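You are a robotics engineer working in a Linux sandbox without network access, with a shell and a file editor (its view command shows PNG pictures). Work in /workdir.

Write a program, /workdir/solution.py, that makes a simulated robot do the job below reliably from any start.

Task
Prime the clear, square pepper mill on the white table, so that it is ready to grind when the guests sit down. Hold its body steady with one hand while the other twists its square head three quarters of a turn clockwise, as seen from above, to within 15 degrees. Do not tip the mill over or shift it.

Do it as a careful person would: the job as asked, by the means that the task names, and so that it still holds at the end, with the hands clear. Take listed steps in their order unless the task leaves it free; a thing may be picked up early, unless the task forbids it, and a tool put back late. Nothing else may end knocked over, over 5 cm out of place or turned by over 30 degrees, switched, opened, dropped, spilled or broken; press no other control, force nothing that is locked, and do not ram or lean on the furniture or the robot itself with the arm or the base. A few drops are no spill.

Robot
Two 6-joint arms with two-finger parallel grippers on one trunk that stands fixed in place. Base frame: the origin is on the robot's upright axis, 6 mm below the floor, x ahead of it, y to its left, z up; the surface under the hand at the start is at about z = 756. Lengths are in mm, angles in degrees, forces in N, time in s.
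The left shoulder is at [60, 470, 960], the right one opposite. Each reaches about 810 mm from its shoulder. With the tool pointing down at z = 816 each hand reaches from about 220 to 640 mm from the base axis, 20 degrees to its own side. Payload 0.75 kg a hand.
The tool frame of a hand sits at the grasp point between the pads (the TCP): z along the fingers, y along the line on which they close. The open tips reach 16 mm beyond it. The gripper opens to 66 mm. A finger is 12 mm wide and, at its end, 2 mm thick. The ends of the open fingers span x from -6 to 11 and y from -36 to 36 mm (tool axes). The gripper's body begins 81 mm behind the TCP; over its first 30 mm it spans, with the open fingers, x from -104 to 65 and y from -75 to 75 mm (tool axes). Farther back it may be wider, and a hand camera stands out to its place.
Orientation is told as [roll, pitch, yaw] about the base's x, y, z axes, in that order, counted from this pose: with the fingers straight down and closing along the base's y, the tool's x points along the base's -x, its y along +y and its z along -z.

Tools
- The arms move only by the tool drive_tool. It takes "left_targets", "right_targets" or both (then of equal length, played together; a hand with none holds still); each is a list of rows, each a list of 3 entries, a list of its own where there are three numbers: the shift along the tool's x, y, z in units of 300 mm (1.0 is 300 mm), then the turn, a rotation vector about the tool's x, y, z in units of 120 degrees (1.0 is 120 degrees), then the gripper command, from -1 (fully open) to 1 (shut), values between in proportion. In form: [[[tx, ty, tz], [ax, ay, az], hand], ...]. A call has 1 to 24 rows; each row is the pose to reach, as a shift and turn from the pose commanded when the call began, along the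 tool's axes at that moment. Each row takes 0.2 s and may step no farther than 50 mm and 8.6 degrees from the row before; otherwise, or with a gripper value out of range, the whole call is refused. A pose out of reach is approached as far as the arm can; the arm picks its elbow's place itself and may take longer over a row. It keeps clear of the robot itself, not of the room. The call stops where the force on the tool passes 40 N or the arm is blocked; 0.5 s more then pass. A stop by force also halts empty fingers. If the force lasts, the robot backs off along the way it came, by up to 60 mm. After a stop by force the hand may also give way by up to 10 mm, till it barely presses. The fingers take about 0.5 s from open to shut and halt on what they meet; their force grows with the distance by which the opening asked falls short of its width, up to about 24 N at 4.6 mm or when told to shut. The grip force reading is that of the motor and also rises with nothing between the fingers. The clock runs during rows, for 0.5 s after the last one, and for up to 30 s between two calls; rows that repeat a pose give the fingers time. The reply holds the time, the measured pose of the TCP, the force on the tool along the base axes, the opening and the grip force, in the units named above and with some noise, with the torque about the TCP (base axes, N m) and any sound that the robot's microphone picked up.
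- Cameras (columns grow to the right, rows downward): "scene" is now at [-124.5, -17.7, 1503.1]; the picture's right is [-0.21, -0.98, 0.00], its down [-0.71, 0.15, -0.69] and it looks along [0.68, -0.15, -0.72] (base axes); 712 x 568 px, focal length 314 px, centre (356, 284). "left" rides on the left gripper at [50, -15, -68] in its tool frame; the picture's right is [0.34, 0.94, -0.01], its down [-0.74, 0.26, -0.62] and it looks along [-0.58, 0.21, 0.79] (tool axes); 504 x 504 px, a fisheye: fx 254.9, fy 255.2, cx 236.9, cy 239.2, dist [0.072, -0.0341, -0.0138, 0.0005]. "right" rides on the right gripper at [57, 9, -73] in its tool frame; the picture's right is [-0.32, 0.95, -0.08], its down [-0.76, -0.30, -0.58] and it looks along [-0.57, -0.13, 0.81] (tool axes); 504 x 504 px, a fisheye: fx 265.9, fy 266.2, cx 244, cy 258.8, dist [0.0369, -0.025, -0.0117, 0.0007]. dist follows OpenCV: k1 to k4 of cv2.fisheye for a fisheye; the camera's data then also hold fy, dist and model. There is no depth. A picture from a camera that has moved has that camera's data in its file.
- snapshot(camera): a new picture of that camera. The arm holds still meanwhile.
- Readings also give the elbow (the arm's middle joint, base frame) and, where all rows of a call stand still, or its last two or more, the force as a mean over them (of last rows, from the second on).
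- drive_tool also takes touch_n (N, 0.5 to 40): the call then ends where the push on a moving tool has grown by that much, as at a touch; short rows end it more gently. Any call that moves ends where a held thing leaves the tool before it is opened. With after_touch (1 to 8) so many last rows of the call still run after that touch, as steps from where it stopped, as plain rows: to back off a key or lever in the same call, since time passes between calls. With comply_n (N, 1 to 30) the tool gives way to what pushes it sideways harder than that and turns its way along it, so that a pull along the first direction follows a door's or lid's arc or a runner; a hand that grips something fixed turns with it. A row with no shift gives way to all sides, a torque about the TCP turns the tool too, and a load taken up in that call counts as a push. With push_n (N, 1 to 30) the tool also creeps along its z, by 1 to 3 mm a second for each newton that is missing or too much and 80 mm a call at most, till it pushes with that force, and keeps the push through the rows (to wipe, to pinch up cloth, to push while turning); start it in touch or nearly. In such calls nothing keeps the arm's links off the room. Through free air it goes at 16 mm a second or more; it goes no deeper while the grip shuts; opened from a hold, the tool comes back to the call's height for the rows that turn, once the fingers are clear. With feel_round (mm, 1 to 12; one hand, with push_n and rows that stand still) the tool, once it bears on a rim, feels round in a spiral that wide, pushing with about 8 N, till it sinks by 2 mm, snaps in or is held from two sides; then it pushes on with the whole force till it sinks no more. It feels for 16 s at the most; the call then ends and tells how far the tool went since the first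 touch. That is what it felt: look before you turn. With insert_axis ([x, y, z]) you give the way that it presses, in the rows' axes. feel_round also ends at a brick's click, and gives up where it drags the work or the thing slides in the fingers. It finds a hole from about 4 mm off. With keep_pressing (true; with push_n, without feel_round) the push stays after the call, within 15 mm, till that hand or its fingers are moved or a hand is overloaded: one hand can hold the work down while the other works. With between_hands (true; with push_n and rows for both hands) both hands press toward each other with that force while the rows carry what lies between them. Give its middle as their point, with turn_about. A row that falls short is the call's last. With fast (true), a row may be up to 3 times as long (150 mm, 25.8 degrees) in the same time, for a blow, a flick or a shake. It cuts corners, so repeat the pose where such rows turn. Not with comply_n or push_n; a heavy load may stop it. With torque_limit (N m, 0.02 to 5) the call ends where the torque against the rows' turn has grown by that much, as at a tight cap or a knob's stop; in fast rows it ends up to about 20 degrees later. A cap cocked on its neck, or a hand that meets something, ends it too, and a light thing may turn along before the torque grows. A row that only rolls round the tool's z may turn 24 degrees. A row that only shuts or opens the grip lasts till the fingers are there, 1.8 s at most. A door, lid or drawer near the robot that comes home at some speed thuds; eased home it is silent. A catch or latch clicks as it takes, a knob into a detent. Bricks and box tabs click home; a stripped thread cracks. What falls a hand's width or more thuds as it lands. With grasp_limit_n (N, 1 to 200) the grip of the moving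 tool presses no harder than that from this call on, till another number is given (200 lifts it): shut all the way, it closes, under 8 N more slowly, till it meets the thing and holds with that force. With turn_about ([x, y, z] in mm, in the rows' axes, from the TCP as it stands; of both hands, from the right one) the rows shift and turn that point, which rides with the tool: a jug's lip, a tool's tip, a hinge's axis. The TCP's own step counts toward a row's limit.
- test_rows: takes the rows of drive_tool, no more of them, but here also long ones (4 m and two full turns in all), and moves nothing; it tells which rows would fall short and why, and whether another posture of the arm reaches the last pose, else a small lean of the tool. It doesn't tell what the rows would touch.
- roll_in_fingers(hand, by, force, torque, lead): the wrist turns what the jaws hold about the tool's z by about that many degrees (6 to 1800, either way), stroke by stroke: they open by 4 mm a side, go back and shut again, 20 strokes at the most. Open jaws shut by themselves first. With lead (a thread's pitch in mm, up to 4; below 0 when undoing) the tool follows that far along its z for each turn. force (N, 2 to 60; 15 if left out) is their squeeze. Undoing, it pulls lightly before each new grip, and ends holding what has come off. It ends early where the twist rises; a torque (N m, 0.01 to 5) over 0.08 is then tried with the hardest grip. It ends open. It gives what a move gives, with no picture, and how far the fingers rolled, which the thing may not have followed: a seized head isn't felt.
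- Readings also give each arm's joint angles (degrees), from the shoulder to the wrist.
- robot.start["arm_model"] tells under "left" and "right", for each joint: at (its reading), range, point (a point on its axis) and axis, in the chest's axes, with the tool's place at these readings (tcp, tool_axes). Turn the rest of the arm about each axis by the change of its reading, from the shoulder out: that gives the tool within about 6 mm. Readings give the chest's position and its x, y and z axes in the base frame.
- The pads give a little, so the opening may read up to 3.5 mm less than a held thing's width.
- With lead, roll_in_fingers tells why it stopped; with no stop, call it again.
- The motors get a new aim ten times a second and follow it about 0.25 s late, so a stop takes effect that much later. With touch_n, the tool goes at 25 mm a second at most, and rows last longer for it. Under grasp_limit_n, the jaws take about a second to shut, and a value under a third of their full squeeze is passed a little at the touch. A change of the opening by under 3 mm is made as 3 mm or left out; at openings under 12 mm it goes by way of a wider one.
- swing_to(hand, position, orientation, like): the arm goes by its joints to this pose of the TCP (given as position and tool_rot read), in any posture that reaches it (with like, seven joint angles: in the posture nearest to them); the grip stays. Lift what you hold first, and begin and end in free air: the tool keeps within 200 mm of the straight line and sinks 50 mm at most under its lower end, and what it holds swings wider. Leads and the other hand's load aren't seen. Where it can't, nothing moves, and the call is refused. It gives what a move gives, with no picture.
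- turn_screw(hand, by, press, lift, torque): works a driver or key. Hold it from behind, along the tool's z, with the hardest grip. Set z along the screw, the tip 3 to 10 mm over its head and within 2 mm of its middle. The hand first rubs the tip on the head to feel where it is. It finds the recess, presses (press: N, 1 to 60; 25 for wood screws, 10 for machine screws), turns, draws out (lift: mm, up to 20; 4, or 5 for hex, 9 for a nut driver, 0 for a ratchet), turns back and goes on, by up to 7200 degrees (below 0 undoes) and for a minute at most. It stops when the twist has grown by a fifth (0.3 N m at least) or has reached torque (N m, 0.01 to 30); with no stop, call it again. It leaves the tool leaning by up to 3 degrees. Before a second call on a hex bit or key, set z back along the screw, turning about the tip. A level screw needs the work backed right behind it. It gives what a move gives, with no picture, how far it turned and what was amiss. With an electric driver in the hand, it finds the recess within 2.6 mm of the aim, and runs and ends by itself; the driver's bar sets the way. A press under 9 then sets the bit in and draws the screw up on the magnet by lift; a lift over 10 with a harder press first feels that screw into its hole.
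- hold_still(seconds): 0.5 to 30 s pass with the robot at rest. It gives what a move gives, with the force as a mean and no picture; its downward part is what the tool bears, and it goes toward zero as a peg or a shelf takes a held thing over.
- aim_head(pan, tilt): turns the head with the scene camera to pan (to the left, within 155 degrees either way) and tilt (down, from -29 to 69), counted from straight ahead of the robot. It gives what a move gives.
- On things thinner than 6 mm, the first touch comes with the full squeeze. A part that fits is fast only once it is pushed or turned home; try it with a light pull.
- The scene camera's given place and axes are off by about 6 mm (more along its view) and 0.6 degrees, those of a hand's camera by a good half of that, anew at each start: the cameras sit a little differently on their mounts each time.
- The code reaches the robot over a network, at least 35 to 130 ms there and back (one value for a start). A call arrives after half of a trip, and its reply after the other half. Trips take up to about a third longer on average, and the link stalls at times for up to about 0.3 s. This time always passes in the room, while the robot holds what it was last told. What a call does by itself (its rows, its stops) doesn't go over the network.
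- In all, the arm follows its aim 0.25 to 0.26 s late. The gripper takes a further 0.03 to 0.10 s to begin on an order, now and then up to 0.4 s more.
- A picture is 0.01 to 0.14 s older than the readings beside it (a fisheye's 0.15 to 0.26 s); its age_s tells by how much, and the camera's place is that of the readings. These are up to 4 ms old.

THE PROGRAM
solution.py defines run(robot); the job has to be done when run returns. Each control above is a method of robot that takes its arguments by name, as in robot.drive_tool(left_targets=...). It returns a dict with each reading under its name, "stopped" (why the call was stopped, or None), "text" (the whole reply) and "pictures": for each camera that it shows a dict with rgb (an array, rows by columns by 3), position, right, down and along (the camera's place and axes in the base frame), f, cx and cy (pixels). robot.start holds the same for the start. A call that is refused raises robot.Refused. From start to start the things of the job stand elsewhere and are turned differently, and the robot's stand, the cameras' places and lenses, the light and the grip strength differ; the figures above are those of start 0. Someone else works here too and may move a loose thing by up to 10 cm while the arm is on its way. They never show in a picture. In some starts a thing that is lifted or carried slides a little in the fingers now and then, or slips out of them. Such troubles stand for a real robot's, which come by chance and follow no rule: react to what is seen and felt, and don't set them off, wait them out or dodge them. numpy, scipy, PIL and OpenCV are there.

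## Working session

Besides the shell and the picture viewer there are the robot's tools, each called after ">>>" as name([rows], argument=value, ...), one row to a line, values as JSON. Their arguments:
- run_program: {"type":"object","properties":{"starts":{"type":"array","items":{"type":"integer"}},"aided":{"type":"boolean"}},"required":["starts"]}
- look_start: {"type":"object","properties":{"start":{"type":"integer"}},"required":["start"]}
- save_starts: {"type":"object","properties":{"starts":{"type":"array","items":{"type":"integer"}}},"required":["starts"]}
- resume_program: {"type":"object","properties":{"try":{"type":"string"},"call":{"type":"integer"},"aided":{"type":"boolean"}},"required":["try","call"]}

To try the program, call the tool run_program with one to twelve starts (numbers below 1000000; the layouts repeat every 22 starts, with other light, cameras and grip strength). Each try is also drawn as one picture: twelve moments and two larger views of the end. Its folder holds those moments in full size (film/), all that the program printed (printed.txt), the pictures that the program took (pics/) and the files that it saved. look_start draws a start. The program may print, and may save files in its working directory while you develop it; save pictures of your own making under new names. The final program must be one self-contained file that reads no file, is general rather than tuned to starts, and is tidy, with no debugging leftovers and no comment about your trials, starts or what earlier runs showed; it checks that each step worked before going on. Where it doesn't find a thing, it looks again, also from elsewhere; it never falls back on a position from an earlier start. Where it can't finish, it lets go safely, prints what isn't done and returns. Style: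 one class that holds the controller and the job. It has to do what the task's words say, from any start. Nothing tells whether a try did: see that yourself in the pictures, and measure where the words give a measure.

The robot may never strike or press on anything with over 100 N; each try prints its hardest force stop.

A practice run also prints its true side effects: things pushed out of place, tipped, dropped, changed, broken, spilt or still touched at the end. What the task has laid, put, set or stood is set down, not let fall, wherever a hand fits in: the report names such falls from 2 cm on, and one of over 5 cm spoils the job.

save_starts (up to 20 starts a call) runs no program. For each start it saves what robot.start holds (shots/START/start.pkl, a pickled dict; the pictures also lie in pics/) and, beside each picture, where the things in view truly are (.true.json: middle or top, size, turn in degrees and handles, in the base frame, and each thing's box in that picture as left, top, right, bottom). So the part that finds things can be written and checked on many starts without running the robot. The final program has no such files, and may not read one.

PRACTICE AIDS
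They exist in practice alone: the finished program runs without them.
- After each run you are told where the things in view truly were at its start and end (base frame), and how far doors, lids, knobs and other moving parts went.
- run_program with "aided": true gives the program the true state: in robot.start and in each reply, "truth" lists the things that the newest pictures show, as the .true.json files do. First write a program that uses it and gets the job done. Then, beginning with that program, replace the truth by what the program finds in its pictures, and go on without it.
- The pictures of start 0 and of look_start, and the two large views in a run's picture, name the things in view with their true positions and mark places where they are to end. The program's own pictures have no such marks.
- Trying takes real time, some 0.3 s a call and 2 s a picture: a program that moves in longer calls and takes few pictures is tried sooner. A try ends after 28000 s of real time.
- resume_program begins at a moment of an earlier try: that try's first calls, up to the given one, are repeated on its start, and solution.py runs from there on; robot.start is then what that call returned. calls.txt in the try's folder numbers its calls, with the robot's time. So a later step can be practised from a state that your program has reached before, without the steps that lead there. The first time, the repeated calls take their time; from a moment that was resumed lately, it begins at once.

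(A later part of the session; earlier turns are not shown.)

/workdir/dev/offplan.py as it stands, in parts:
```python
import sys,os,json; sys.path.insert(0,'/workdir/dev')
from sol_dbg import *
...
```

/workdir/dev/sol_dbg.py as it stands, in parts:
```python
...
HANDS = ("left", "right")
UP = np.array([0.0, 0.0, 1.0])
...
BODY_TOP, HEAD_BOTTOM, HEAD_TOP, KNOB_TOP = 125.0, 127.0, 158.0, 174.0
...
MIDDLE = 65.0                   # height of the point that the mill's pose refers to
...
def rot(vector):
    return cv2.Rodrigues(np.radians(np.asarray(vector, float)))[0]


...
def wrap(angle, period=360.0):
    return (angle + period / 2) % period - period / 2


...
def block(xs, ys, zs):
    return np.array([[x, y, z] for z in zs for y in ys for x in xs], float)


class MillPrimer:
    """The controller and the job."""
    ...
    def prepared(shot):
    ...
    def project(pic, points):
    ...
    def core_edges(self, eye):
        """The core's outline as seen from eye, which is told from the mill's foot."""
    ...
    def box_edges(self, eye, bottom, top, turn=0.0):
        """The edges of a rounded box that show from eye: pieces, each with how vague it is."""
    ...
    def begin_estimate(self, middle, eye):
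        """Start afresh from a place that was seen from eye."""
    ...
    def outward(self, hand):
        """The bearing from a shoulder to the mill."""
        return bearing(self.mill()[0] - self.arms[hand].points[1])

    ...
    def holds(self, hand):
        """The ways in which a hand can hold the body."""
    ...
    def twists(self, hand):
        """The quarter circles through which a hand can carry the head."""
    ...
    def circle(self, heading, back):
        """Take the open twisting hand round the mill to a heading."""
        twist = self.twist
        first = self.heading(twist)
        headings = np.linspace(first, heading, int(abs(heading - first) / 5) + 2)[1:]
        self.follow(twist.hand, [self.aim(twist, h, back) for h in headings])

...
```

```bash
cd /workdir; for i in 1 3 5 8 11 13; do echo "=== $i"; grep -E "PLAN|spot" runs/006_start$i/printed.txt; grep -v '^ *$' runs/006_start$i/printed.txt | grep -vE '^  (File|  )' | tail -11 | cut -c1-330; done
```

```text
=== 1
 spot [427.5 125.5 821.0] 0.55 next 0.21 1428
PLAN cost 2.41 hold right hd 83 dip 22 ease 32 q [ 50  57  67 -74 -34  56] | twist dip 15 end -117 (70) ease 55 bend 48 gap 27
 grip l t 45.9 err [  0.0   0.0   0.0   0.0   0.0   0.0] dq [  0.0   0.0   0.0   0.0   0.0   0.0] ...... w 65.9 49.6 F  5 MILL [425, 120, 815] yaw -98.0 tilt 0 head 20.0
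 move l t 48.5 err [ -1.3   0.5  -1.3   0.1   0.2   0.1] dq [ -0.0  -0.1   0.5  -0.0   0.2  -0.1] -+---+ w 65.9 49.6 F 17 MILL [425, 120, 815] yaw -98.0 tilt 0 head 20.0
 look l #15 miss [ -0.6   1.0   0.6   0.8   0.1   4.0] surprise 2 core 0.52 0.49 merit 27.8 at 4.1 [ -0.0   0.2   0.4   0.3   0.1   2.1]
   head near -19.9 -> -22.9  clear 1.3  global -22.9
 move l t 53.6 err [  0.7   0.3   2.3  -0.2  -0.1   0.3] dq [  0.0  -0.3  -0.1   0.5  -0.0  -0.3] ++-+-- w 65.9 49.6 F 12 MILL [425, 120, 815] yaw -98.0 tilt 0 head 20.0
 look l #16 miss [ -0.4   0.6 -11.2  -0.0  -0.0  -1.7] surprise 112 core 0.48 0.46 merit 16.5 at -14.7 [ -0.4   0.8 -10.8   0.1   0.1  -0.2]
Traceback (most recent call last):
<run_path>.MillPrimer.Lost: the mill has moved
left lags [ -0.1  -2.3  -0.8   0.1  -0.5  -0.2] [  0.2  -0.1   0.2   0.3   0.1   0.2] cal [  0.8  -0.6   0.2  -1.4   0.3  -1.3   0.0   0.2   0.1   0.1   0.1  -0.0   0.7   2.2   2.0  -0.0  -0.1   0.3]
right lags [ -0.2  -2.5  -1.0  -0.3  -0.5  -0.3] [  0.1  -0.3   0.2   0.3  -0.1   0.4] cal [  0.2  -0.6  -0.6  -0.8   1.9   3.6   0.0   0.4   0.4   0.1   0.0   0.0  -2.0   0.6   0.7  -0.2  -0.4   0.3]
cpu 9
=== 3
 spot [463.5  11.5 821.0] 0.58 next 0.46 3188
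PLAN cost 3.82 hold left hd -64 dip 8 ease 55 q [ 40  50  93 -31 -48  17] | twist dip 15 end 21 (85) ease 14 bend 30 gap 23
swing r t 17.1 err [  0.6   0.5  -1.2   0.0   0.3  -0.0] dq [ -0.1   0.1  -0.2   0.2   0.3  -0.0] ++++-- w 66.0 66.0 F  7 MILL [475, 9, 820] yaw -65.0 tilt 0 head 0.0
 look r #7 miss [  6.7  -5.2   3.3   0.0  -2.0   2.5] surprise 8 core 0.56 0.56 merit 22.3 at 36.4 
 move r t 19.3 err [  1.2  -1.5  -0.9   0.3   0.3  -0.4] dq [ -0.2   0.0   0.0   0.2   0.0   0.4] -+--++ w 66.0 66.0 F 17 MILL [475, 9, 820] yaw -65.0 tilt 0 head 0.0
 look r #8 miss [  0.7   0.2  -0.4  -0.8   1.2   1.2] surprise 3 core 0.53 0.51 merit 21.1 at -43.3 
 move r t 22.7 err [ -0.9  -0.5  -0.5  -0.0  -0.2   0.2] dq [ -0.1  -0.0   0.2  -0.1  -0.3  -0.3] -+---+ w 66.0 66.0 F 16 MILL [475, 9, 820] yaw -65.0 tilt 0 head 0.0
 look r #9 miss [ 14.9  -7.8   7.9  -1.9  -2.6   1.6] surprise 52 core 0.49 0.41 merit 21.0 at -11.8 
Traceback (most recent call last):
<run_path>.MillPrimer.Lost: the mill has moved
left lags [ -0.2  -2.5  -0.9  -0.1  -0.6  -0.2] [  0.1  -0.1   0.2  -0.1   0.0   0.2] cal [ -1.0  -1.0  -0.6   0.5   0.7   1.6   0.0   0.6   0.3   0.2   0.5  -0.0   2.0  -0.8   2.3  -0.4  -0.3  -0.1]
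right lags [ -0.1  -2.5  -0.8  -0.2  -0.3  -0.3] [  0.1  -0.2   0.2   0.2  -0.0   0.2] cal [ -0.9  -1.3  -1.1   2.0   0.0   2.8   0.0   0.4   0.2   0.6   0.6   0.0  -0.9   1.9  -4.6   0.3  -0.1   0.2]
cpu 7
=== 5
 spot [394.5 146.5 821.0] 0.58 next 0.24 1220
PLAN cost 6.61 hold left hd -66 dip 8 ease 85 q [ 28  38 130 -41 -75   5] | twist dip 15 end 14 (80) ease 4 bend 20 gap 22
PLAN cost 6.61 hold left hd -66 dip 8 ease 85 q [ 28  38 130 -41 -75   5] | twist dip 15 end 14 (80) ease 4 bend 20 gap 22
swing l t 10.8 err [  1.8  -0.8  -0.5   0.4  -0.4  -0.1] dq [  0.3   0.0  -0.4   0.2   0.3  -0.2] -++--+ w 65.9 65.9 F  9 MILL [397, 151, 816] yaw 25.0 tilt 0 head 0.0
 look r #4 miss [  1.2  -1.7  -0.2  -0.5   0.4  -0.3] surprise 6 core 0.52 0.43 merit 28.1 at -0.3 
 look l #5 miss [-16.8  -5.8  18.9  -2.9   0.3  -0.7] surprise 6 core 0.48 0.43 merit 22.6 at -0.6 
 move l t 13.3 err [  2.4   1.1   1.4   0.3  -0.5   0.2] dq [ -0.2  -0.4  -0.2  -0.0   0.3  -0.1] ++-+-- w 65.9 65.9 F 12 MILL [397, 151, 816] yaw 25.0 tilt 0 head 0.0
 look l #6 miss [ -1.8  -0.3 -10.5   0.3   0.7   0.9] surprise 81 core 0.53 0.51 merit 25.1 at 0.9 
Traceback (most recent call last):
<run_path>.MillPrimer.Lost: the mill has moved
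left lags [ -0.2  -2.5  -0.6  -0.1  -0.6  -0.2] [  0.3   0.0   0.2   0.2   0.0   0.2] cal [ -1.0  -0.3  -1.5   3.1   3.1   0.5   0.0   0.6   0.1   0.3   0.8  -0.0  -0.0  -0.8   0.4  -0.0  -0.1  -0.1]
right lags [ -0.2  -2.5  -0.7  -0.1  -0.5  -0.3] [  0.1  -0.2   0.2   0.2   0.0   0.2] cal [  0.7  -1.6   0.0  -1.8  -0.1  -1.3   0.0   0.4   0.4   0.3   0.3   0.0   0.2  -2.3  -4.6   0.0  -0.2  -0.0]
cpu 5
=== 8
 spot [427.5 -123.5 821.0] 0.59 next 0.37 2180
fingers left [  1.7   2.9  -6.4] 0.5778254
fingers right [ -0.3   0.8  -6.2] 0.6000001
 look l #0 miss [  5.3  -2.5 -31.4   4.1   0.1  -8.2] surprise 4 core 0.58 0.59 merit 28.5 at -8.2 
 look r #1 miss [-18.6  19.6  -6.4   1.7  -0.2   0.4] surprise 5 core 0.57 0.57 merit 30.2 at 0.4 
 look l #2 miss [  5.3  -2.5 -31.5   4.2   0.0  -3.1] surprise 4 core 0.58 0.59 merit 28.5 at -3.1 
 look r #3 miss [-18.4  19.7  -6.7   1.7  -0.0   3.3] surprise 4 core 0.58 0.57 merit 30.4 at 3.3 
Traceback (most recent call last):
<run_path>.MillPrimer.Failed: the hands can't both get at the mill where it stands
left lags [ -0.2  -2.5  -0.7  -0.1  -0.5  -0.3] [  0.1  -0.2   0.2   0.2   0.0   0.2] cal [ -0.2  -1.0  -0.1   1.8  -1.5   1.0   0.0   0.5   0.4   0.3   0.3   0.0   1.7   2.8  -5.7   0.0  -0.1  -0.0]
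right lags [ -0.2  -2.5  -0.7  -0.1  -0.5  -0.3] [  0.1  -0.2   0.2   0.2   0.0   0.2] cal [ -1.3  -0.1  -0.7  -1.9   1.6   1.8   0.0   0.6   0.3   0.3   0.3   0.0  -0.4   0.7  -5.6   0.1   0.1   0.1]
cpu 3
=== 11
 spot [418.5   2.5 821.0] 0.60 next 0.45 1808
PLAN cost 2.26 hold left hd -102 dip 22 ease 42 q [ 35  54  77 -93 -58  52] | twist dip 15 end 18 (30) ease 56 bend 41 gap 29
 grip r t 57.2 err [  0.0   0.0   0.0   0.0   0.0   0.0] dq [  0.0   0.0   0.0   0.0   0.0   0.0] ...... w 49.7 65.9 F  7 MILL [418, 5, 805] yaw 169.0 tilt 0 head 60.5
 move r t 59.8 err [  0.2  -2.1  -0.2  -0.2   0.2  -0.6] dq [  0.0  -0.1  -0.0   0.8  -0.2  -0.5] +-++-+ w 49.7 65.9 F 18 MILL [418, 5, 805] yaw 169.0 tilt 0 head 60.5
 look r #15 miss [ -3.2   0.6   0.9   1.2   2.3  -3.4] surprise 2 core 0.43 0.38 merit 14.4 at -11.2 [ -3.3   0.3   0.9   0.2   2.5  -4.5]
   head near -60.4 -> -46.9  clear 0.2  global -102.4
 move r t 64.7 err [ -0.5  -0.5  -2.1  -0.4  -0.1  -0.2] dq [  0.0  -0.1   0.4  -0.1   0.5  -0.1] -+---+ w 49.7 65.9 F 17 MILL [418, 5, 805] yaw 169.0 tilt 0 head 60.5
 look r LOST (np.float64(0.22998302683972272), np.float64(0.16676811246729611))
Traceback (most recent call last):
<run_path>.MillPrimer.Lost: the right camera doesn't show the mill
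left lags [ -0.2  -2.5  -0.8  -0.1  -0.5  -0.2] [  0.2  -0.2   0.2   0.3  -0.1   0.1] cal [ -0.8  -0.8  -0.3   1.7   1.4  -2.6   0.0   0.6   0.2   0.2   0.5   0.0  -2.5  -0.8   1.3   0.5  -0.6  -0.1]
right lags [ -0.2  -2.6  -1.0  -0.2  -0.6  -0.3] [  0.1  -0.2   0.3   0.0   0.1   0.5] cal [ -1.6  -1.6  -0.1   4.2   1.8  -0.0   0.0   0.9   0.3   0.5   0.0   0.0   7.7  -2.1  -8.1  -0.1   0.1   0.1]
cpu 12
=== 13
 spot [343.5  -3.5 821.0] 0.58 next 0.41 3324
PLAN cost 2.04 hold left hd -91 dip 22 ease 71 q [ 45  44 100 -66 -47  33] | twist dip 15 end 34 (35) ease 64 bend 48 gap 29
 move r t 72.4 err [ -0.0   1.4   7.0   0.6  -0.8   0.6] dq [ -0.1  -0.6  -0.2  -0.7  -0.3  -0.0] +-+++- w 49.7 49.4 F 13 MILL [351, -10, 805] yaw -93.0 tilt 0 head 102.9
 move r t 74.6 err [  1.1   1.8   7.4   0.5  -0.8   0.3] dq [ -0.1  -0.6  -0.2  -0.4   0.0  -0.3] +.-+-- w 49.7 49.4 F 19 MILL [352, -10, 805] yaw -92.0 tilt 1 head 124.1
 move r t 76.8 err [  0.7   1.3   6.3  -0.1  -0.7   0.2] dq [ -0.0  -0.6  -0.2   0.0   0.0  -1.0] ++-+-- w 49.7 49.4 F 14 MILL [352, -10, 805] yaw -92.0 tilt 0 head 145.0
 grip r t 78.2 err [  0.0   0.0   0.0   0.0   0.0   0.0] dq [  0.0   0.0   0.0   0.0   0.0   0.0] ...... w 49.7 66.0 F  6 MILL [352, -10, 805] yaw -93.0 tilt 0 head 145.0
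 move r t 80.7 err [  1.1  -0.8   3.0   0.5   0.1  -0.5] dq [ -0.0  -0.4  -0.0   0.5  -0.1  -0.0] +-++-. w 49.7 66.0 F 15 MILL [352, -10, 805] yaw -93.0 tilt 0 head 145.0
 look r LOST (np.float64(0.3920409291173769), np.float64(0.24320069598757532))
Traceback (most recent call last):
<run_path>.MillPrimer.Lost: the right camera doesn't show the mill
left lags [ -0.2  -2.5  -0.6  -0.1  -0.3  -0.0] [  0.1  -0.2   0.2   0.3  -0.0  -0.1] cal [ -0.7  -0.6  -0.7   1.9   0.5   0.6   0.0   0.6   0.5   0.2   0.2  -0.0   2.0  -0.8  -3.2  -0.0  -0.4  -0.2]
right lags [ -0.2  -2.3  -0.9   0.1  -0.4  -0.2] [  0.2  -0.2   0.3   0.3   0.1   0.0] cal [ -0.3  -1.5   0.3   0.0   1.0  -0.6   0.0   1.6  -0.0   0.8  -0.9  -0.0   0.2  -1.2  -5.2  -0.1  -0.2   0.4]
cpu 14
```

```bash
cd /workdir && cat > dev/show.py <<'E'
import sys; sys.path.insert(0,'/workdir/dev')
from sol_dbg import *
s0=pickle.load(open('/workdir/shots/0/start.pkl','rb')); J=MillPrimer(SimpleNamespace(start=s0))
def load(run): return pickle.load(open(f'/workdir/runs/{run}/looks.pkl','rb'))
def revive(L):
    p=SimpleNamespace(**L['pic'])
    p.grey=cv2.GaussianBlur(np.asarray(p.rgb, np.float32) @ np.float32([0.3, 0.59, 0.11]), (0, 0), 0.6); p.log=np.log(p.grey+12)
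    return p
def tile(p,poses,label,size=480,head=None):
    pose=[x for x in poses if x is not None][0]
    pts=J.project(p,block((-45,45),(-45,45),(-85,125))@pose[1].T+pose[0]); c=(pts.min(0)+pts.max(0))/2; h=max(np.ptp(pts,axis=0))/2
    k=size/(2*h); M=np.array([[k,0,-k*(c[0]-h)],[0,k,-k*(c[1]-h)]])
    im=cv2.warpAffine(np.uint8(p.rgb),M,(size,size),flags=cv2.INTER_CUBIC); m=cv2.warpAffine(p.usable,M,(size,size),flags=cv2.INTER_NEAREST)
    cs,_=cv2.findContours(m,cv2.RETR_LIST,cv2.CHAIN_APPROX_NONE); cv2.drawContours(im,cs,-1,(0,90,255),1)
    for pose,col in zip(poses,((255,200,0),(0,255,0),(255,0,255))):
        if pose is None: continue
        eye=(p.place-pose[0])@pose[1]+MIDDLE*UP
        e=J.core_edges(eye)+J.box_edges(eye,0,BODY_TOP)+([] if head is None else J.box_edges(eye,HEAD_BOTTOM,HEAD_TOP,head))
        for piece,_ in e:
            for a in J.project(p,(piece[[1,5]]-MIDDLE*UP)@pose[1].T+pose[0]):
                cv2.circle(im,tuple(np.int32(M@np.r_[a,1])),1,col,-1)
    cv2.putText(im,label,(4,16),0,0.55,(255,255,0),2); cv2.putText(im,label,(4,16),0,0.55,(0,0,0),1)
    return im
def sheet(ts,out,cols=3):
    while len(ts)%cols: ts.append(ts[0]*0)
    cv2.imwrite(out,np.vstack([np.hstack(ts[i:i+cols]) for i in range(0,len(ts),cols)])[...,::-1])
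if __name__=='__main__':
    ts=[]
    for a in sys.argv[1:]:
        run,ids=a.split(':'); Ls=load(run)
        for i in ids.split(','):
            L=Ls[int(i)]; ts.append(tile(revive(L),(L['guess'],L['pose']),f"{run} #{i} {L['hand']}"))
    sheet(ts,'/workdir/dev/v.png')
E
python3 dev/show.py 006_start1:16 006_start3:8,9 006_start5:5,6 006_start11:15,16,14 006_start13:-1
```

```text
(no output)
```

View /workdir/dev/v.png

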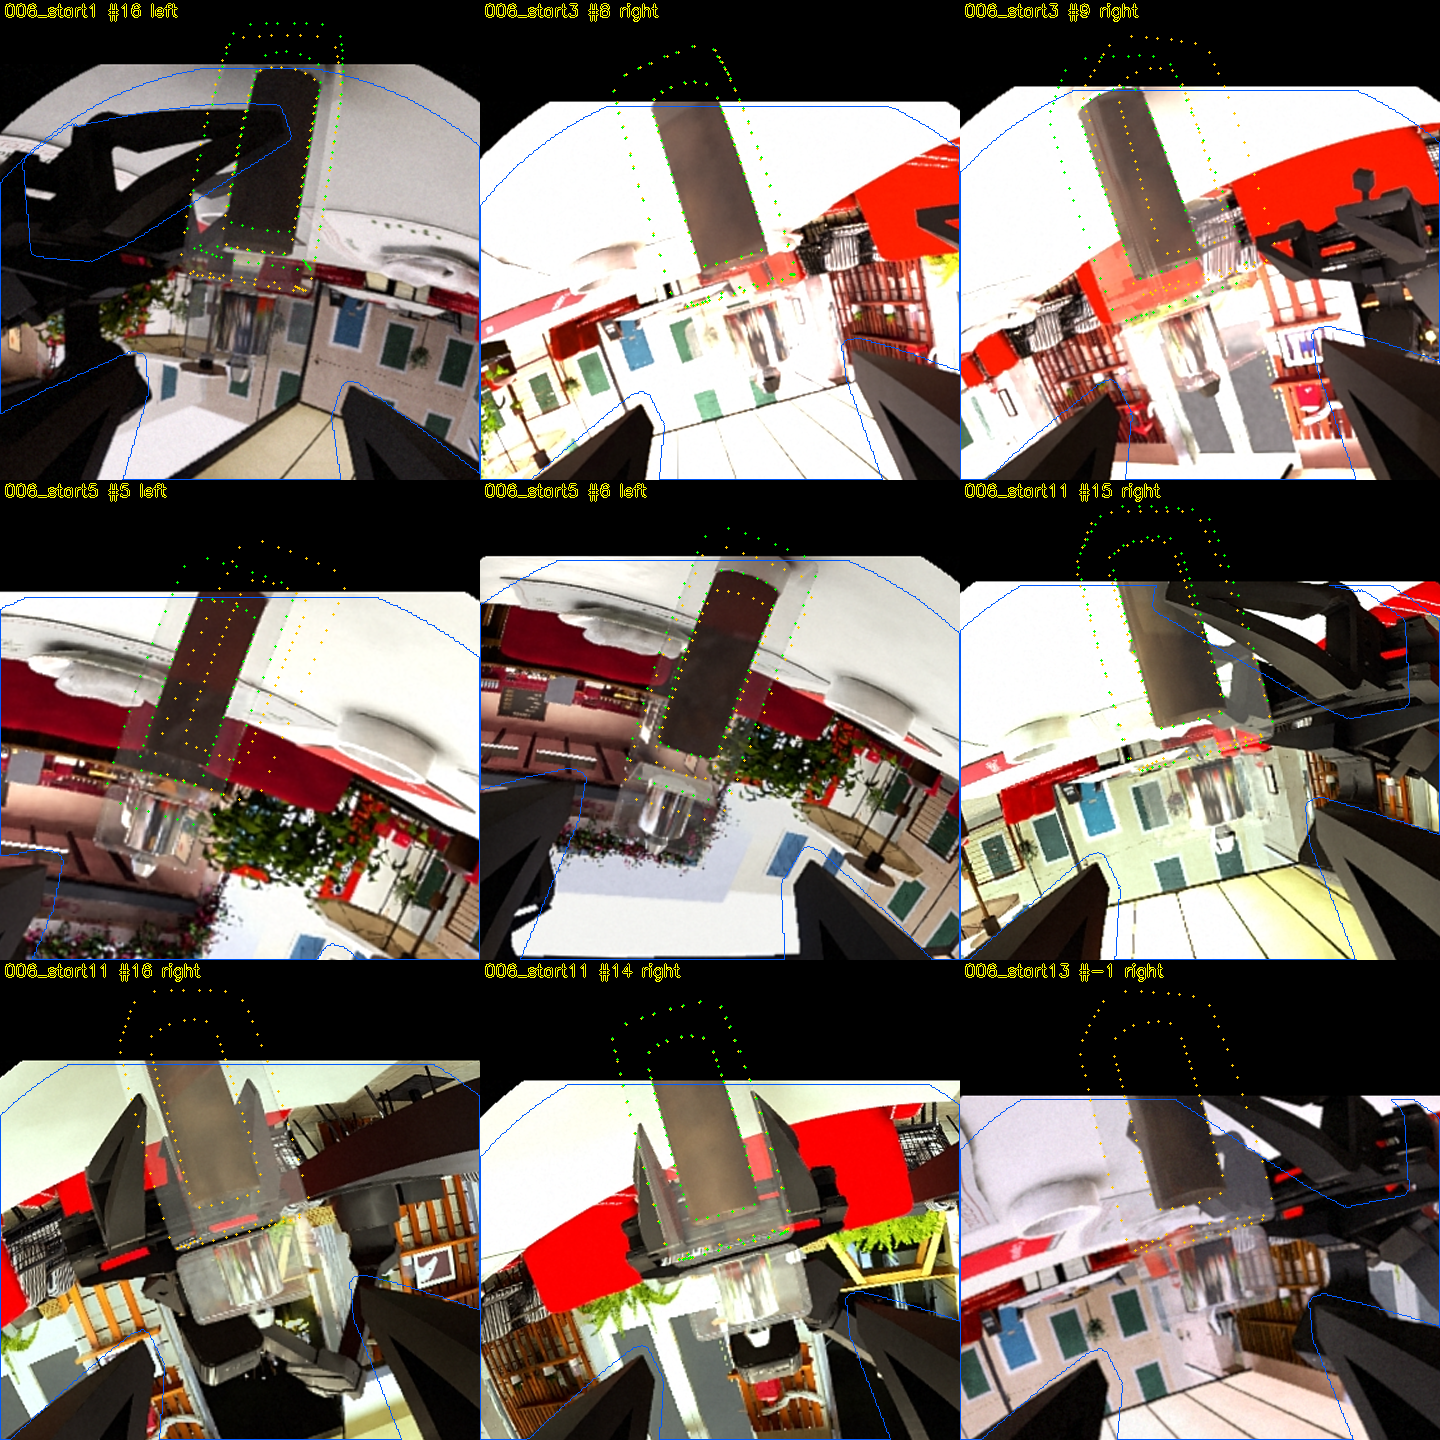

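```bash
cd /workdir && cat > /tmp/p.py <<'E'
import sys,os,json; sys.path.insert(0,'/workdir/dev')
from sol_dbg import *
for i in (8,5,17):
    s=pickle.load(open(f'/workdir/shots/{i}/start.pkl','rb'))
    t=json.load(open(f'/workdir/shots/{i}/pics/000_scene.true.json'))['things'][0]
    j=MillPrimer(SimpleNamespace(start=s)); pic=j.prepared(s['pictures']['scene'])
    true=np.r_[t['centre'][:2],t['foot_top_z'][0]+65]
    j.begin_estimate(true,pic.place); j.anchor=(true,rot(UP*t['yaw']))
    print('START',i,true,t['yaw'],[round(j.outward(h)) for h in HANDS])
    if i==8:
        a=j.arms['left']; print(a.limits.T, a.points, a.axes, np.linalg.norm(a.points[[2,4]]-a.points[[1,2]],axis=1),a.tool[0])
    for h in HANDS:
        print(h,'holds',[(int(wrap(r.heading+t['yaw'])),r.dip,int(r.ease),np.int32(r.q).tolist()) for r in j.holds(h)])
        tw=list(j.twists(h))
        for d in sorted({r.dip for r in tw}): print('   twist',d,[(int(wrap(r.end+t['yaw'])),int(r.ease)) for r in tw if r.dip==d], int([r.bend for r in tw if r.dip==d][0]))
E
python3 /tmp/p.py; for i in 4 6 7 9 12 14; do grep PLAN runs/006_start$i/printed.txt; done
```

```text
START 8 [424.0 -131.0 813.0] 82.0 [-59, 43]
[[-175.0 -104.0   2.0 -175.0 -105.0 -175.0]
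 [175.0  70.0 178.0 175.0 126.0 175.0]] [[ 60.1 470.0 912.1]
 [ 60.1 470.0 960.2]
 [167.1 269.0 1164.4]
 [248.5 116.2 1264.4]
 [289.2  39.7 1314.4]
 [288.3  41.2 1209.7]] [[  0.0   0.0  -1.0]
 [  0.9   0.5   0.0]
 [  0.9   0.5   0.0]
 [ -0.4   0.8  -0.5]
 [  0.9   0.5  -0.0]
 [  0.0  -0.0   1.0]] [305.9 300.0] [287.4  42.7 1114.7]
left holds [(-98, 22, 8, [46, 65, 49, -95, -46, 73]), (-98, 15, 5, [46, 66, 50, -85, -49, 64]), (-98, 8, 0, [45, 68, 50, -76, -53, 57])]
   twist 5 [(-103, 5)] 35
   twist 15 [(-108, 3), (-103, 15)] 21
right holds [(82, 22, 92, [24, 37, 114, -70, -56, 27]), (82, 15, 85, [23, 40, 114, -67, -64, 23]), (82, 8, 76, [22, 42, 114, -64, -71, 19]), (-8, 22, 82, [64, 41, 105, 87, -62, -35]), (-8, 15, 75, [65, 43, 105, 83, -68, -31]), (-8, 8, 67, [66, 46, 104, 79, -75, -28])]
   twist 5 [(-43, 3), (-38, 15), (-33, 27), (-28, 39), (-23, 50), (-18, 60), (-13, 69), (-8, 78), (-3, 85), (2, 81), (7, 73), (12, 64), (17, 54), (22, 43), (27, 32), (32, 20), (37, 8)] 66
   twist 15 [(-48, 5), (-43, 19), (-38, 33), (-33, 46), (-28, 59), (-23, 71), (-18, 83), (-13, 95), (-8, 105), (-3, 113), (2, 109), (7, 99), (12, 88), (17, 76), (22, 64), (27, 51), (32, 38), (37, 25), (42, 11)] 49
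   twist 32 [(-48, 32), (-43, 46), (-38, 61), (-33, 75), (-28, 89), (-23, 102), (-18, 114), (-13, 121), (-8, 127), (-3, 133), (2, 129), (7, 123), (12, 117), (17, 108), (22, 94), (27, 80), (32, 66), (37, 52), (42, 38)] 19
   twist 38 [(-48, 41), (-43, 55), (-38, 69), (-33, 83), (-28, 97), (-23, 111), (-18, 119), (-13, 126), (-8, 131), (-3, 137), (2, 134), (7, 128), (12, 122), (17, 116), (22, 102), (27, 89), (32, 75), (37, 61), (42, 47)] 9
   twist 52 [(-48, 75), (-43, 86), (-38, 97), (-33, 107), (-28, 116), (-23, 121), (-18, 127), (-13, 132), (-8, 137), (-3, 141), (2, 138), (7, 134), (12, 129), (17, 123), (22, 118), (27, 112), (32, 101), (37, 90), (42, 80)] 14
   twist 60 [(-48, 78), (-43, 87), (-38, 95), (-33, 104), (-28, 113), (-23, 121), (-18, 127), (-13, 132), (-8, 136), (-3, 140), (2, 137), (7, 134), (12, 129), (17, 125), (22, 116), (27, 108), (32, 99), (37, 90), (42, 82)] 27
START 5 [397.0 151.0 819.0] 25.0 [-43, 62]
left holds [(25, 22, 76, [67, 43, 98, 105, -74, -38]), (25, 15, 69, [68, 45, 97, 101, -80, -36]), (25, 8, 52, [69, 48, 96, 97, -86, -34]), (-65, 22, 111, [29, 31, 131, -40, -54, 11]), (-65, 15, 103, [28, 34, 131, -39, -64, 8]), (-65, 8, 88, [28, 37, 131, -37, -74, 6])]
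   twist 5 [(-130, 2), (-125, 14), (-120, 25), (-115, 36), (-110, 46), (-105, 55), (-100, 64), (-95, 72), (-90, 79), (-85, 76), (-80, 69), (-75, 61), (-70, 52), (-65, 42), (-60, 32), (-55, 21), (-50, 10)] 70
   twist 15 [(-135, 7), (-130, 20), (-125, 33), (-120, 45), (-115, 57), (-110, 68), (-105, 79), (-100, 90), (-95, 100), (-90, 109), (-85, 106), (-80, 96), (-75, 86), (-70, 75), (-65, 64), (-60, 52), (-55, 40), (-50, 28), (-45, 15)] 52
   twist 32 [(-135, 36), (-130, 49), (-125, 62), (-120, 75), (-115, 88), (-110, 101), (-105, 114), (-100, 127), (-95, 130), (-90, 130), (-85, 130), (-80, 130), (-75, 122), (-70, 109), (-65, 97), (-60, 84), (-55, 71), (-50, 58), (-45, 44)] 21
   twist 38 [(-135, 46), (-130, 59), (-125, 72), (-120, 85), (-115, 98), (-110, 111), (-105, 124), (-100, 137), (-95, 140), (-90, 140), (-85, 140), (-80, 140), (-75, 132), (-70, 119), (-65, 106), (-60, 93), (-55, 80), (-50, 67), (-45, 54)] 10
   twist 52 [(-135, 105), (-130, 115), (-125, 122), (-120, 127), (-115, 133), (-110, 138), (-105, 143), (-100, 148), (-95, 153), (-90, 158), (-85, 156), (-80, 151), (-75, 146), (-70, 141), (-65, 136), (-60, 131), (-55, 125), (-50, 119), (-45, 111)] 12
   twist 60 [(-135, 108), (-130, 116), (-125, 125), (-120, 132), (-115, 136), (-110, 141), (-105, 145), (-100, 149), (-95, 153), (-90, 157), (-85, 155), (-80, 151), (-75, 147), (-70, 143), (-65, 139), (-60, 134), (-55, 130), (-50, 121), (-45, 113)] 25
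right holds [(25, 22, 12, [73, 64, 50, 94, -43, -73]), (25, 15, 10, [73, 65, 52, 83, -47, -63]), (25, 8, 5, [74, 66, 53, 73, -51, -56])]
   twist 5 [(15, 2)] 34
   twist 15 [(15, 11), (20, 3)] 19
START 17 [573.0  33.0 821.0] 18.0 [-40, 44]
left holds [(-72, 22, 40, [29, 54, 70, -79, -39, 58]), (-72, 15, 37, [28, 55, 72, -69, -45, 48]), (-72, 8, 32, [28, 57, 72, -61, -51, 41])]
   twist 5 [(-97, 1), (-92, 17), (-87, 29), (-82, 24), (-77, 11)] 40
   twist 15 [(-97, 11), (-92, 27), (-87, 39), (-82, 34), (-77, 21), (-72, 2)] 25
   twist 38 [(-92, 10), (-87, 22), (-82, 17), (-77, 5)] 13
   twist 45 [(-92, 0), (-87, 11), (-82, 6)] 25
right holds [(18, 22, 21, [53, 61, 56, 85, -32, -69]), (18, 15, 19, [53, 62, 58, 70, -36, -55]), (18, 8, 14, [53, 63, 59, 59, -42, -46])]
PLAN cost 2.43 hold right hd 84 dip 8 ease 34 q [ 39  57  80 -59 -51  35] | twist dip 15 end -96 (0) ease 70 bend 39 gap 25
PLAN cost 2.77 hold left hd -81 dip 8 ease 38 q [ 31  55  80 -59 -58  39] | twist dip 15 end 9 (0) ease 32 bend 28 gap 25
PLAN cost 6.40 hold left hd -74 dip 8 ease 30 q [ 31  58  73 -57 -49  40] | twist dip 15 end 6 (80) ease 14 bend 25 gap 15
PLAN cost 2.48 hold right hd 79 dip 8 ease 47 q [ 35  52  90 -53 -55  29] | twist dip 15 end -101 (0) ease 49 bend 33 gap 25
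PLAN cost 2.95 hold right hd 75 dip 8 ease 15 q [ 42  63  60 -53 -41  43] | twist dip 15 end -105 (0) ease 48 bend 35 gap 25
PLAN cost 3.15 hold left hd -84 dip 8 ease 14 q [ 33  63  61 -73 -55  50] | twist dip 15 end 6 (0) ease 33 bend 32 gap 25
```

```bash
cd /workdir; cut -c1-175 runs/006_start7/printed.txt | grep -v '^ *$' | head -90
```

```text
 spot [520.5  14.5 821.0] 0.60 next 0.46 4880
swing l t  2.0 err [ -1.2  -1.7 -16.5   1.5   1.8   0.3] dq [  0.2   1.9  -0.2   0.0   0.5   0.6] --+.-- w 66.0 66.0 F 15 MILL [537, 9, 818] yaw 109.0 tilt 0 head -0.0
swing r t  3.8 err [ -0.7   0.5  -1.6  -0.5   0.4  -0.3] dq [  0.2   0.4  -0.5  -0.2   0.7   0.4] -++.-- w 66.0 66.0 F  8 MILL [537, 9, 818] yaw 109.0 tilt 0 head -0.0
fingers left [ -4.0   0.1   0.3] 0.6000001
fingers right [ -2.8  -0.4  -4.4] 0.56648624
 look l #0 miss [ 19.8  -4.3 -14.3   0.6   3.5  19.6] surprise 8 core 0.56 0.50 merit 27.0 at 19.7 
 look r #1 miss [  5.4  -3.0 -23.9  -5.9  -2.5  -1.8] surprise 11 core 0.57 0.55 merit 18.2 at -2.8 
 look l #2 miss [ 19.8  -4.3 -14.3   0.3   3.4   2.1] surprise 7 core 0.56 0.50 merit 26.9 at 2.1 
 look r #3 miss [  5.6  -4.6 -23.3  -5.8  -2.6  -2.1] surprise 10 core 0.58 0.56 merit 18.2 at -2.0 
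PLAN cost 6.40 hold left hd -74 dip 8 ease 30 q [ 31  58  73 -57 -49  40] | twist dip 15 end 6 (80) ease 14 bend 25 gap 15
swing l t 11.6 err [ -0.1  -1.2  -3.0   0.6   0.0  -0.0] dq [  0.2   0.2  -0.1  -0.2   0.5  -0.1] -++--+ w 66.0 66.0 F  6 MILL [537, 9, 818] yaw 109.0 tilt 0 head -0.0
 look r #4 miss [  0.2   2.8  -0.6  -0.6   0.4  -3.3] surprise 8 core 0.58 0.57 merit 17.9 at -3.2 
 look l #5 miss [-25.6   0.1   9.8   0.6   1.3   1.6] surprise 14 core 0.51 0.46 merit 27.2 at 1.6 
 move l t 14.6 err [ -0.4   0.0  -0.3   0.2  -0.3  -0.2] dq [ -0.0   0.0  -0.0  -0.2  -0.0  -0.2] ++-+-- w 66.0 66.0 F 14 MILL [537, 9, 818] yaw 109.0 tilt 0 head -0.0
 look l #6 miss [  0.0  -0.5   0.5  -1.3  -0.1   1.9] surprise 5 core 0.52 0.50 merit 27.8 at 1.8 
swing r t 18.4 err [  1.1  -0.6  -4.5  -0.1   0.4  -0.0] dq [ -0.2   0.4   0.0   0.1   0.3   0.2] ++++-- w 66.0 66.0 F  6 MILL [537, 9, 818] yaw 109.0 tilt 0 head -0.0
 look r #7 miss [  0.8   4.6   2.4  -0.4   0.1   3.0] surprise 2 core 0.57 0.54 merit 29.1 at 4.6 
 move r t 21.0 err [  0.1  -2.4  -3.6  -0.3   0.4  -0.3] dq [ -0.1   0.1   0.3   0.3  -0.1  -0.0] -+--+. w 66.0 66.0 F 20 MILL [537, 9, 818] yaw 109.0 tilt 0 head -0.0
 look r #8 miss [ -1.8   3.7   4.9  -0.0  -0.1   4.0] surprise 38 core 0.56 0.51 merit 25.6 at 4.0 
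 move r t 24.4 err [ -0.5  -0.7  -0.2   0.0  -0.1  -0.1] dq [  0.0  -0.1   0.3   0.4  -0.2  -0.4] -+---+ w 66.0 66.0 F 17 MILL [537, 9, 818] yaw 109.0 tilt 0 head -0.0
 look r #9 miss [  1.4  -3.8   4.7  -0.9  -0.1  -0.6] surprise 17 core 0.52 0.45 merit 21.9 at -0.5 
 move r t 27.6 err [  0.2  -1.2  -2.4  -0.6  -0.0   0.1] dq [ -0.1   0.1  -0.0  -0.6   0.1   0.2] -+---+ w 66.0 66.0 F 29 MILL [537, 9, 818] yaw 109.0 tilt 0 head -0.0
 look r #10 miss [ -2.4   2.4   3.2   0.7   0.8   2.1] surprise 9 core 0.50 0.46 merit 27.0 at 2.2 
 look l #11 miss [ -0.3  -0.4   0.1  -0.6   0.1   1.1] surprise 2 core 0.50 0.48 merit 27.5 at 1.1 
 move l t 30.2 err [  0.7  -0.4  -0.5  -0.0  -0.0  -0.1] dq [ -0.0   0.2  -0.3  -0.2  -0.0   0.2] ++-+++ w 66.0 66.0 F 15 MILL [537, 9, 818] yaw 109.0 tilt 0 head -0.0
 look r #12 miss [ -0.5   1.0  -2.8  -1.6   0.1   0.6] surprise 14 core 0.47 0.46 merit 25.5 at 2.5 
 look l #13 miss [ -0.1  -0.5  -0.8  -0.6  -0.2   0.2] surprise 2 core 0.54 0.46 merit 23.6 at 0.2 
votes 19.0 home [540.1  16.8 817.2] 19.007325104152013
 move l t 32.4 err [ -0.5  -0.6   0.0   0.0  -0.1   0.1] dq [  0.1  -0.0   0.1   0.2   0.1  -0.2] ++-+++ w 66.0 66.0 F 16 MILL [537, 9, 818] yaw 109.0 tilt 0 head -0.0
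 move l t 34.6 err [ -1.0   0.9  -2.7   0.0   0.4  -0.1] dq [ -0.1   0.2   0.2  -0.1  -0.2   0.2] ++--++ w 66.0 66.0 F 17 MILL [537, 9, 818] yaw 109.0 tilt 0 head -0.0
 move l t 35.6 err [ -0.8   0.3  -2.7   0.3  -0.0  -0.1] dq [  0.0   0.2   0.1  -0.1   0.0  -0.2] .--.+- w 66.0 66.0 F  7 MILL [537, 9, 818] yaw 109.0 tilt 0 head -0.0
 move l t 36.7 err [ -0.5   0.2  -2.3   0.1   0.3   0.0] dq [  0.0   0.2   0.0  -0.0   0.1   0.2] .-...+ w 66.0 66.0 F  8 MILL [537, 9, 818] yaw 109.0 tilt 0 head -0.0
 move l t 37.7 err [ -0.2  -0.2  -0.0  -0.1   0.1  -0.1] dq [  0.0   0.0  -0.1  -0.0  -0.1   0.2] .-...- w 66.0 66.0 F 12 MILL [537, 9, 818] yaw 109.0 tilt 0 head -0.0
 grip l t 39.2 err [  0.0   0.0   0.0   0.0   0.0   0.0] dq [  0.0   0.0   0.0   0.0   0.0   0.0] ...... w 49.5 66.0 F  8 MILL [537, 9, 818] yaw 109.0 tilt 0 head 0.0
 move r t 43.2 err [ -0.0   0.3   0.4   0.2   0.0   0.1] dq [ -0.0  -0.0   0.0  -0.2   0.1   0.3] ++-+-- w 49.5 66.0 F 18 MILL [537, 9, 818] yaw 109.0 tilt 0 head 0.0
 look r #14 miss [  0.5   1.9   1.2  -1.1   4.6   1.0] surprise 3 core 0.47 0.44 merit 12.8 at 1.3 [  0.5   1.9   1.2  -1.1   4.6   1.0]
   head near -0.0 -> 10.5  clear 0.5  global -37.5
 move r t 45.4 err [ -0.6  -0.3  -0.4   0.1   0.1  -0.2] dq [  0.1  -0.0   0.1   0.2  -0.2   0.1] -+-++- w 49.5 66.0 F 20 MILL [537, 9, 818] yaw 109.0 tilt 0 head 0.0
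 move r t 47.6 err [  0.7   0.0  -1.1  -0.2   0.1   0.2] dq [ -0.1   0.1  -0.2   0.1   0.2  -0.4] -+-++- w 49.5 66.0 F 23 MILL [537, 9, 818] yaw 109.0 tilt 0 head 0.0
 grip r t 49.1 err [  0.0   0.0   0.0   0.0   0.0   0.0] dq [  0.0   0.0   0.0   0.0   0.0   0.0] ...... w 49.5 49.5 F 12 MILL [536, 8, 818] yaw 109.0 tilt 0 head 0.3
 move r t 50.7 err [  0.8  -0.8  -1.0   0.3   0.2  -0.2] dq [ -0.1   0.1  -0.1   0.2   0.1   0.1] ++-+-- w 49.5 49.5 F 24 MILL [536, 8, 818] yaw 109.0 tilt 0 head 10.8
 grip r t 52.2 err [  0.0   0.0   0.0   0.0   0.0   0.0] dq [  0.0   0.0   0.0   0.0   0.0   0.0] ...... w 49.5 66.0 F  7 MILL [536, 8, 818] yaw 109.0 tilt 0 head 10.8
 move r t 54.8 err [ -0.3  -0.6  -2.9  -0.3   0.4  -0.0] dq [ -0.0   0.1   0.1   0.4   0.1  -0.3] +-+--+ w 49.5 66.0 F 24 MILL [536, 8, 818] yaw 109.0 tilt 0 head 10.8
 look r #15 miss [ -5.0  -1.0   0.6   0.7  -1.7   1.9] surprise 2 core 0.46 0.43 merit 13.7 at 1.8 [ -4.7   0.7   1.8   0.2   2.0   2.7]
   head near -10.2 -> 1.8  clear 0.9  global 1.8
 move r t 60.1 err [ -0.7  -0.9  -1.8  -0.6   0.4   0.3] dq [ -0.0   0.2  -0.4  -0.7  -0.3   0.7] -+---+ w 49.5 66.0 F 32 MILL [536, 8, 818] yaw 109.0 tilt 0 head 10.8
 look r #16 miss [  2.7  -2.3  -0.6   1.4  -1.8  -0.1] surprise 8 core 0.39 0.35 merit 19.0 at -0.3 [ -1.5  -1.3   1.4   1.5   0.2   1.6]
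   head near -10.2 -> 0.3  clear 1.1  global 0.3
 move r t 61.9 err [ -2.2   0.6  -0.4  -0.6  -0.1   0.5] dq [  0.2  -0.2   0.1  -0.7  -0.2   0.3] ++-++- w 49.5 66.0 F 33 MILL [536, 8, 818] yaw 109.0 tilt 0 head 10.8
 move r t 62.9 err [ -0.3   1.0  -2.4  -0.3  -0.1   0.3] dq [  0.1   0.5  -0.8  -0.4  -0.1   0.3] -+.++- w 49.5 66.0 F 32 MILL [536, 8, 818] yaw 109.0 tilt 0 head 10.8
 move r t 64.0 err [  1.6   0.0  -0.7   0.1  -0.5   0.0] dq [ -0.1   0.5  -0.8  -0.0  -0.0  -0.2] .-++.- w 49.5 66.0 F 25 MILL [536, 8, 818] yaw 109.0 tilt 0 head 10.8
 move r t 65.0 err [  0.5  -0.5  -4.2   0.0   0.6  -0.3] dq [ -0.1   0.4   0.1   0.3   0.1   0.0] .-+..+ w 49.5 66.0 F 31 MILL [536, 8, 818] yaw 109.0 tilt 0 head 10.8
 move r t 67.1 err [  1.1  -1.7   1.5  -0.0   0.0   0.0] dq [ -0.2  -0.0  -0.3  -0.2  -0.3   0.3] ++--++ w 49.5 66.0 F 35 MILL [536, 8, 818] yaw 109.0 tilt 0 head 10.8
 move r t 68.1 err [ -0.3  -0.0  -3.6  -0.3   0.3  -0.1] dq [  0.0   0.3  -0.1  -0.2   0.1   0.3] +.+.+- w 49.5 66.0 F 14 MILL [536, 8, 818] yaw 109.0 tilt 0 head 10.8
 move r t 69.3 err [ -1.5  -0.1  -1.3  -0.1   0.4   0.3] dq [  0.0   0.2  -0.1  -0.1  -0.4   0.3] .-.+.- w 49.5 66.0 F 33 MILL [536, 8, 818] yaw 109.0 tilt 0 head 10.8
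 move r t 70.3 err [ -0.3   0.4   1.0   0.1  -0.1   0.1] dq [  0.0  -0.0  -0.1   0.1  -0.1  -0.1] .-..+- w 49.5 66.0 F 38 MILL [536, 8, 818] yaw 109.0 tilt 0 head 10.8
 grip r t 71.8 err [  0.0   0.0   0.0   0.0   0.0   0.0] dq [  0.0   0.0   0.0   0.0   0.0   0.0] ...... w 49.5 49.5 F 12 MILL [536, 8, 818] yaw 109.0 tilt 0 head 10.8
 move r t 74.2 err [  0.1  -0.3   1.1  -0.2  -0.5   0.0] dq [  0.0  -0.2   0.1  -0.1   0.2  -0.3] +-+++- w 49.5 49.5 F 28 MILL [536, 8, 818] yaw 109.0 tilt 0 head 34.4
 move r t 76.7 err [ -0.1  -0.8   0.1  -0.6  -0.3   0.0] dq [  0.0  -0.2   0.1   0.0   0.4  -0.6] +-+++- w 49.5 49.5 F 24 MILL [536, 8, 818] yaw 109.0 tilt 0 head 58.3
 move r t 78.9 err [ -1.0  -0.6   0.1  -0.7  -0.1   0.2] dq [  0.0  -0.3   0.3   0.3   0.2  -0.9] ++-+-- w 49.5 49.5 F 21 MILL [536, 8, 818] yaw 109.0 tilt 0 head 79.4
 move r t 81.2 err [ -1.0  -0.4   0.4  -0.7   0.1  -0.1] dq [  0.1  -0.2   0.1   0.6  -0.2  -1.1] ++-+-- w 49.5 49.5 F 22 MILL [535, 7, 818] yaw 109.0 tilt 0 head 100.6
 grip r t 82.7 err [  0.0   0.0   0.0   0.0   0.0   0.0] dq [  0.0   0.0   0.0   0.0   0.0   0.0] ...... w 49.5 65.4 F 13 MILL [535, 7, 818] yaw 109.0 tilt 0 head 100.7
 move r t 85.3 err [ -1.0  -1.9   0.5   0.2   0.6  -0.6] dq [  0.1  -0.3   0.1   1.1  -0.1  -0.3] +-+.-+ w 49.5 65.4 F 22 MILL [535, 7, 818] yaw 109.0 tilt 0 head 100.7
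 look r #17 miss [ -3.0  -0.3  -0.0  -0.3  -4.5   3.0] surprise 4 core 0.46 0.42 merit 13.1 at 2.8 [ -5.2  -0.2   1.5  -0.2  -4.2   5.2]
   head near -100.1 -> -98.6  clear 0.3  global -143.6
 move r t 90.5 err [ -0.6  -0.9   0.5  -0.2  -0.0   0.1] dq [ -0.0  -0.2   0.2  -0.2  -0.1   0.1] -+---+ w 49.5 65.4 F 29 MILL [535, 7, 818] yaw 109.0 tilt 0 head 100.7
 look r #18 miss [  2.5  -1.3   0.0  -0.1   3.4  -1.5] surprise 12 core 0.41 0.40 merit 19.2 at -1.3 [ -2.4  -1.2   1.8  -0.5   0.0   2.0]
   head near -100.1 -> -106.1  clear 0.7  global -106.1
 move r t 92.2 err [  0.7  -0.0   0.5   0.1  -0.2  -0.4] dq [ -0.0  -0.3   0.6   0.2   0.5  -0.4] ++-+++ w 49.5 65.4 F 32 MILL [535, 8, 818] yaw 109.0 tilt 0 head 100.7
 move r t 94.5 err [ -0.9   0.6  -0.7   0.0   0.4   0.1] dq [  0.1   0.3  -0.4   0.0  -0.2   0.4] ++--++ w 49.5 65.4 F 36 MILL [535, 8, 818] yaw 109.0 tilt 0 head 100.7
 grip r t 95.9 err [  0.0   0.0   0.0   0.0   0.0   0.0] dq [  0.0   0.0   0.0   0.0   0.0   0.0] ...... w 49.5 49.8 F  0 MILL [535, 7, 818] yaw 108.0 tilt 0 head 100.4
 move r t 98.4 err [  0.9  -0.2  -0.4  -0.0   0.1  -0.0] dq [ -0.1   0.1  -0.2  -0.1   0.0   0.2] +-+++- w 49.5 49.8 F 28 MILL [535, 7, 818] yaw 108.0 tilt 0 head 123.8
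 move r t100.8 err [  0.1  -1.6  -1.0  -0.3   0.1  -0.3] dq [ -0.0  -0.1   0.3   0.5   0.2  -0.5] +-+++- w 49.5 49.8 F 26 MILL [535, 7, 818] yaw 108.0 tilt 1 head 147.9
 move r t103.1 err [ -0.0  -0.9  -1.3  -0.1   0.2  -0.0] dq [ -0.1  -0.0   0.2  -0.1   0.1   0.1] ++-+-- w 49.5 49.8 F 16 MILL [535, 7, 818] yaw 108.0 tilt 1 head 169.0
 move r t105.3 err [  0.4  -0.9  -1.2  -0.1   0.5  -0.0] dq [ -0.1  -0.1   0.0   0.7   0.3  -0.6] ++-+-- w 49.5 49.8 F 21 MILL [534, 7, 818] yaw 108.0 tilt 0 head 190.1
 grip r t106.8 err [  0.0   0.0   0.0   0.0   0.0   0.0] dq [  0.0   0.0   0.0   0.0   0.0   0.0] ...... w 49.5 65.7 F 13 MILL [535, 7, 818] yaw 108.0 tilt 0 head 190.1
 move r t109.5 err [ -0.5  -2.1  -0.3   0.4   0.6  -0.3] dq [ -0.1  -0.3   0.4   0.5   0.2   0.3] +-+.-+ w 49.5 65.7 F 23 MILL [535, 7, 818] yaw 108.0 tilt 0 head 190.1
 look r #19 miss [  0.5   0.1   0.3  -0.2   3.5   0.5] surprise 2 core 0.47 0.43 merit 13.6 at 0.7 [ -2.4  -0.3   2.1  -0.6   3.0   3.7]
   head near -190.0 -> -200.5  clear 0.7  global -200.5
 move r t114.8 err [ -0.0  -0.6   0.0   0.2   0.0   0.1] dq [ -0.1   0.1  -0.1   0.2  -0.2  -0.1] -+---+ w 49.5 65.7 F 14 MILL [535, 7, 818] yaw 108.0 tilt 0 head 190.1
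 look r #20 miss [ -0.9  -1.7  -0.7   1.3  -2.5  -2.3] surprise 7 core 0.38 0.34 merit 17.4 at -2.6 [ -3.6  -2.1   1.3   1.1  -0.1   1.1]
   head near -190.0 -> -172.0  clear 1.1  global -172.0
 move r t116.7 err [  0.2  -0.7  -1.8   0.1  -0.2   0.2] dq [ -0.1   0.3  -0.3  -0.0  -0.2  -0.3] +-+++- w 49.5 65.7 F 36 MILL [535, 7, 818] yaw 108.0 tilt 0 head 190.1
 move r t117.7 err [ -0.3   0.2  -1.0   0.2   0.1  -0.1] dq [  0.0  -0.0   0.4   0.3   0.1  -0.3] .-+.++ w 49.5 65.7 F 35 MILL [535, 7, 818] yaw 108.0 tilt 0 head 190.1
 move r t119.8 err [ -1.0  -0.2   0.1  -0.2  -0.1   0.2] dq [  0.0  -0.1   0.1  -0.3  -0.1  -0.0] ++--++ w 49.5 65.7 F 35 MILL [535, 7, 818] yaw 108.0 tilt 0 head 190.1
 grip r t121.2 err [  0.0   0.0   0.0   0.0   0.0   0.0] dq [  0.0   0.0   0.0   0.0   0.0   0.0] ...... w 49.5 49.5 F  2 MILL [535, 7, 818] yaw 108.0 tilt 0 head 190.2
 move r t123.5 err [  1.1   0.3  -0.0  -0.1  -0.3  -0.2] dq [  0.0   0.1  -0.1   0.1   0.3  -0.2] +-+++- w 49.5 49.5 F 27 MILL [536, 8, 818] yaw 109.0 tilt 0 head 210.8
 move r t125.8 err [  0.8  -0.7  -0.7  -0.2  -0.4  -0.3] dq [  0.0   0.0   0.1   0.8   0.1  -1.1] +-+++- w 49.5 49.5 F 23 MILL [536, 8, 818] yaw 109.0 tilt 0 head 231.6
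 move r t128.2 err [ -0.1  -0.2  -0.9  -0.5   0.1   0.2] dq [ -0.1  -0.0  -0.0  -0.1   0.4  -0.3] ++-+-- w 49.5 49.5 F 19 MILL [535, 8, 818] yaw 109.0 tilt 0 head 252.3
 move r t130.3 err [ -0.2  -0.0  -0.8  -0.6   0.2   0.1] dq [ -0.0  -0.0  -0.1   0.7   0.3  -1.1] ++-+-- w 49.5 49.5 F 20 MILL [535, 7, 818] yaw 108.0 tilt 0 head 270.2
```

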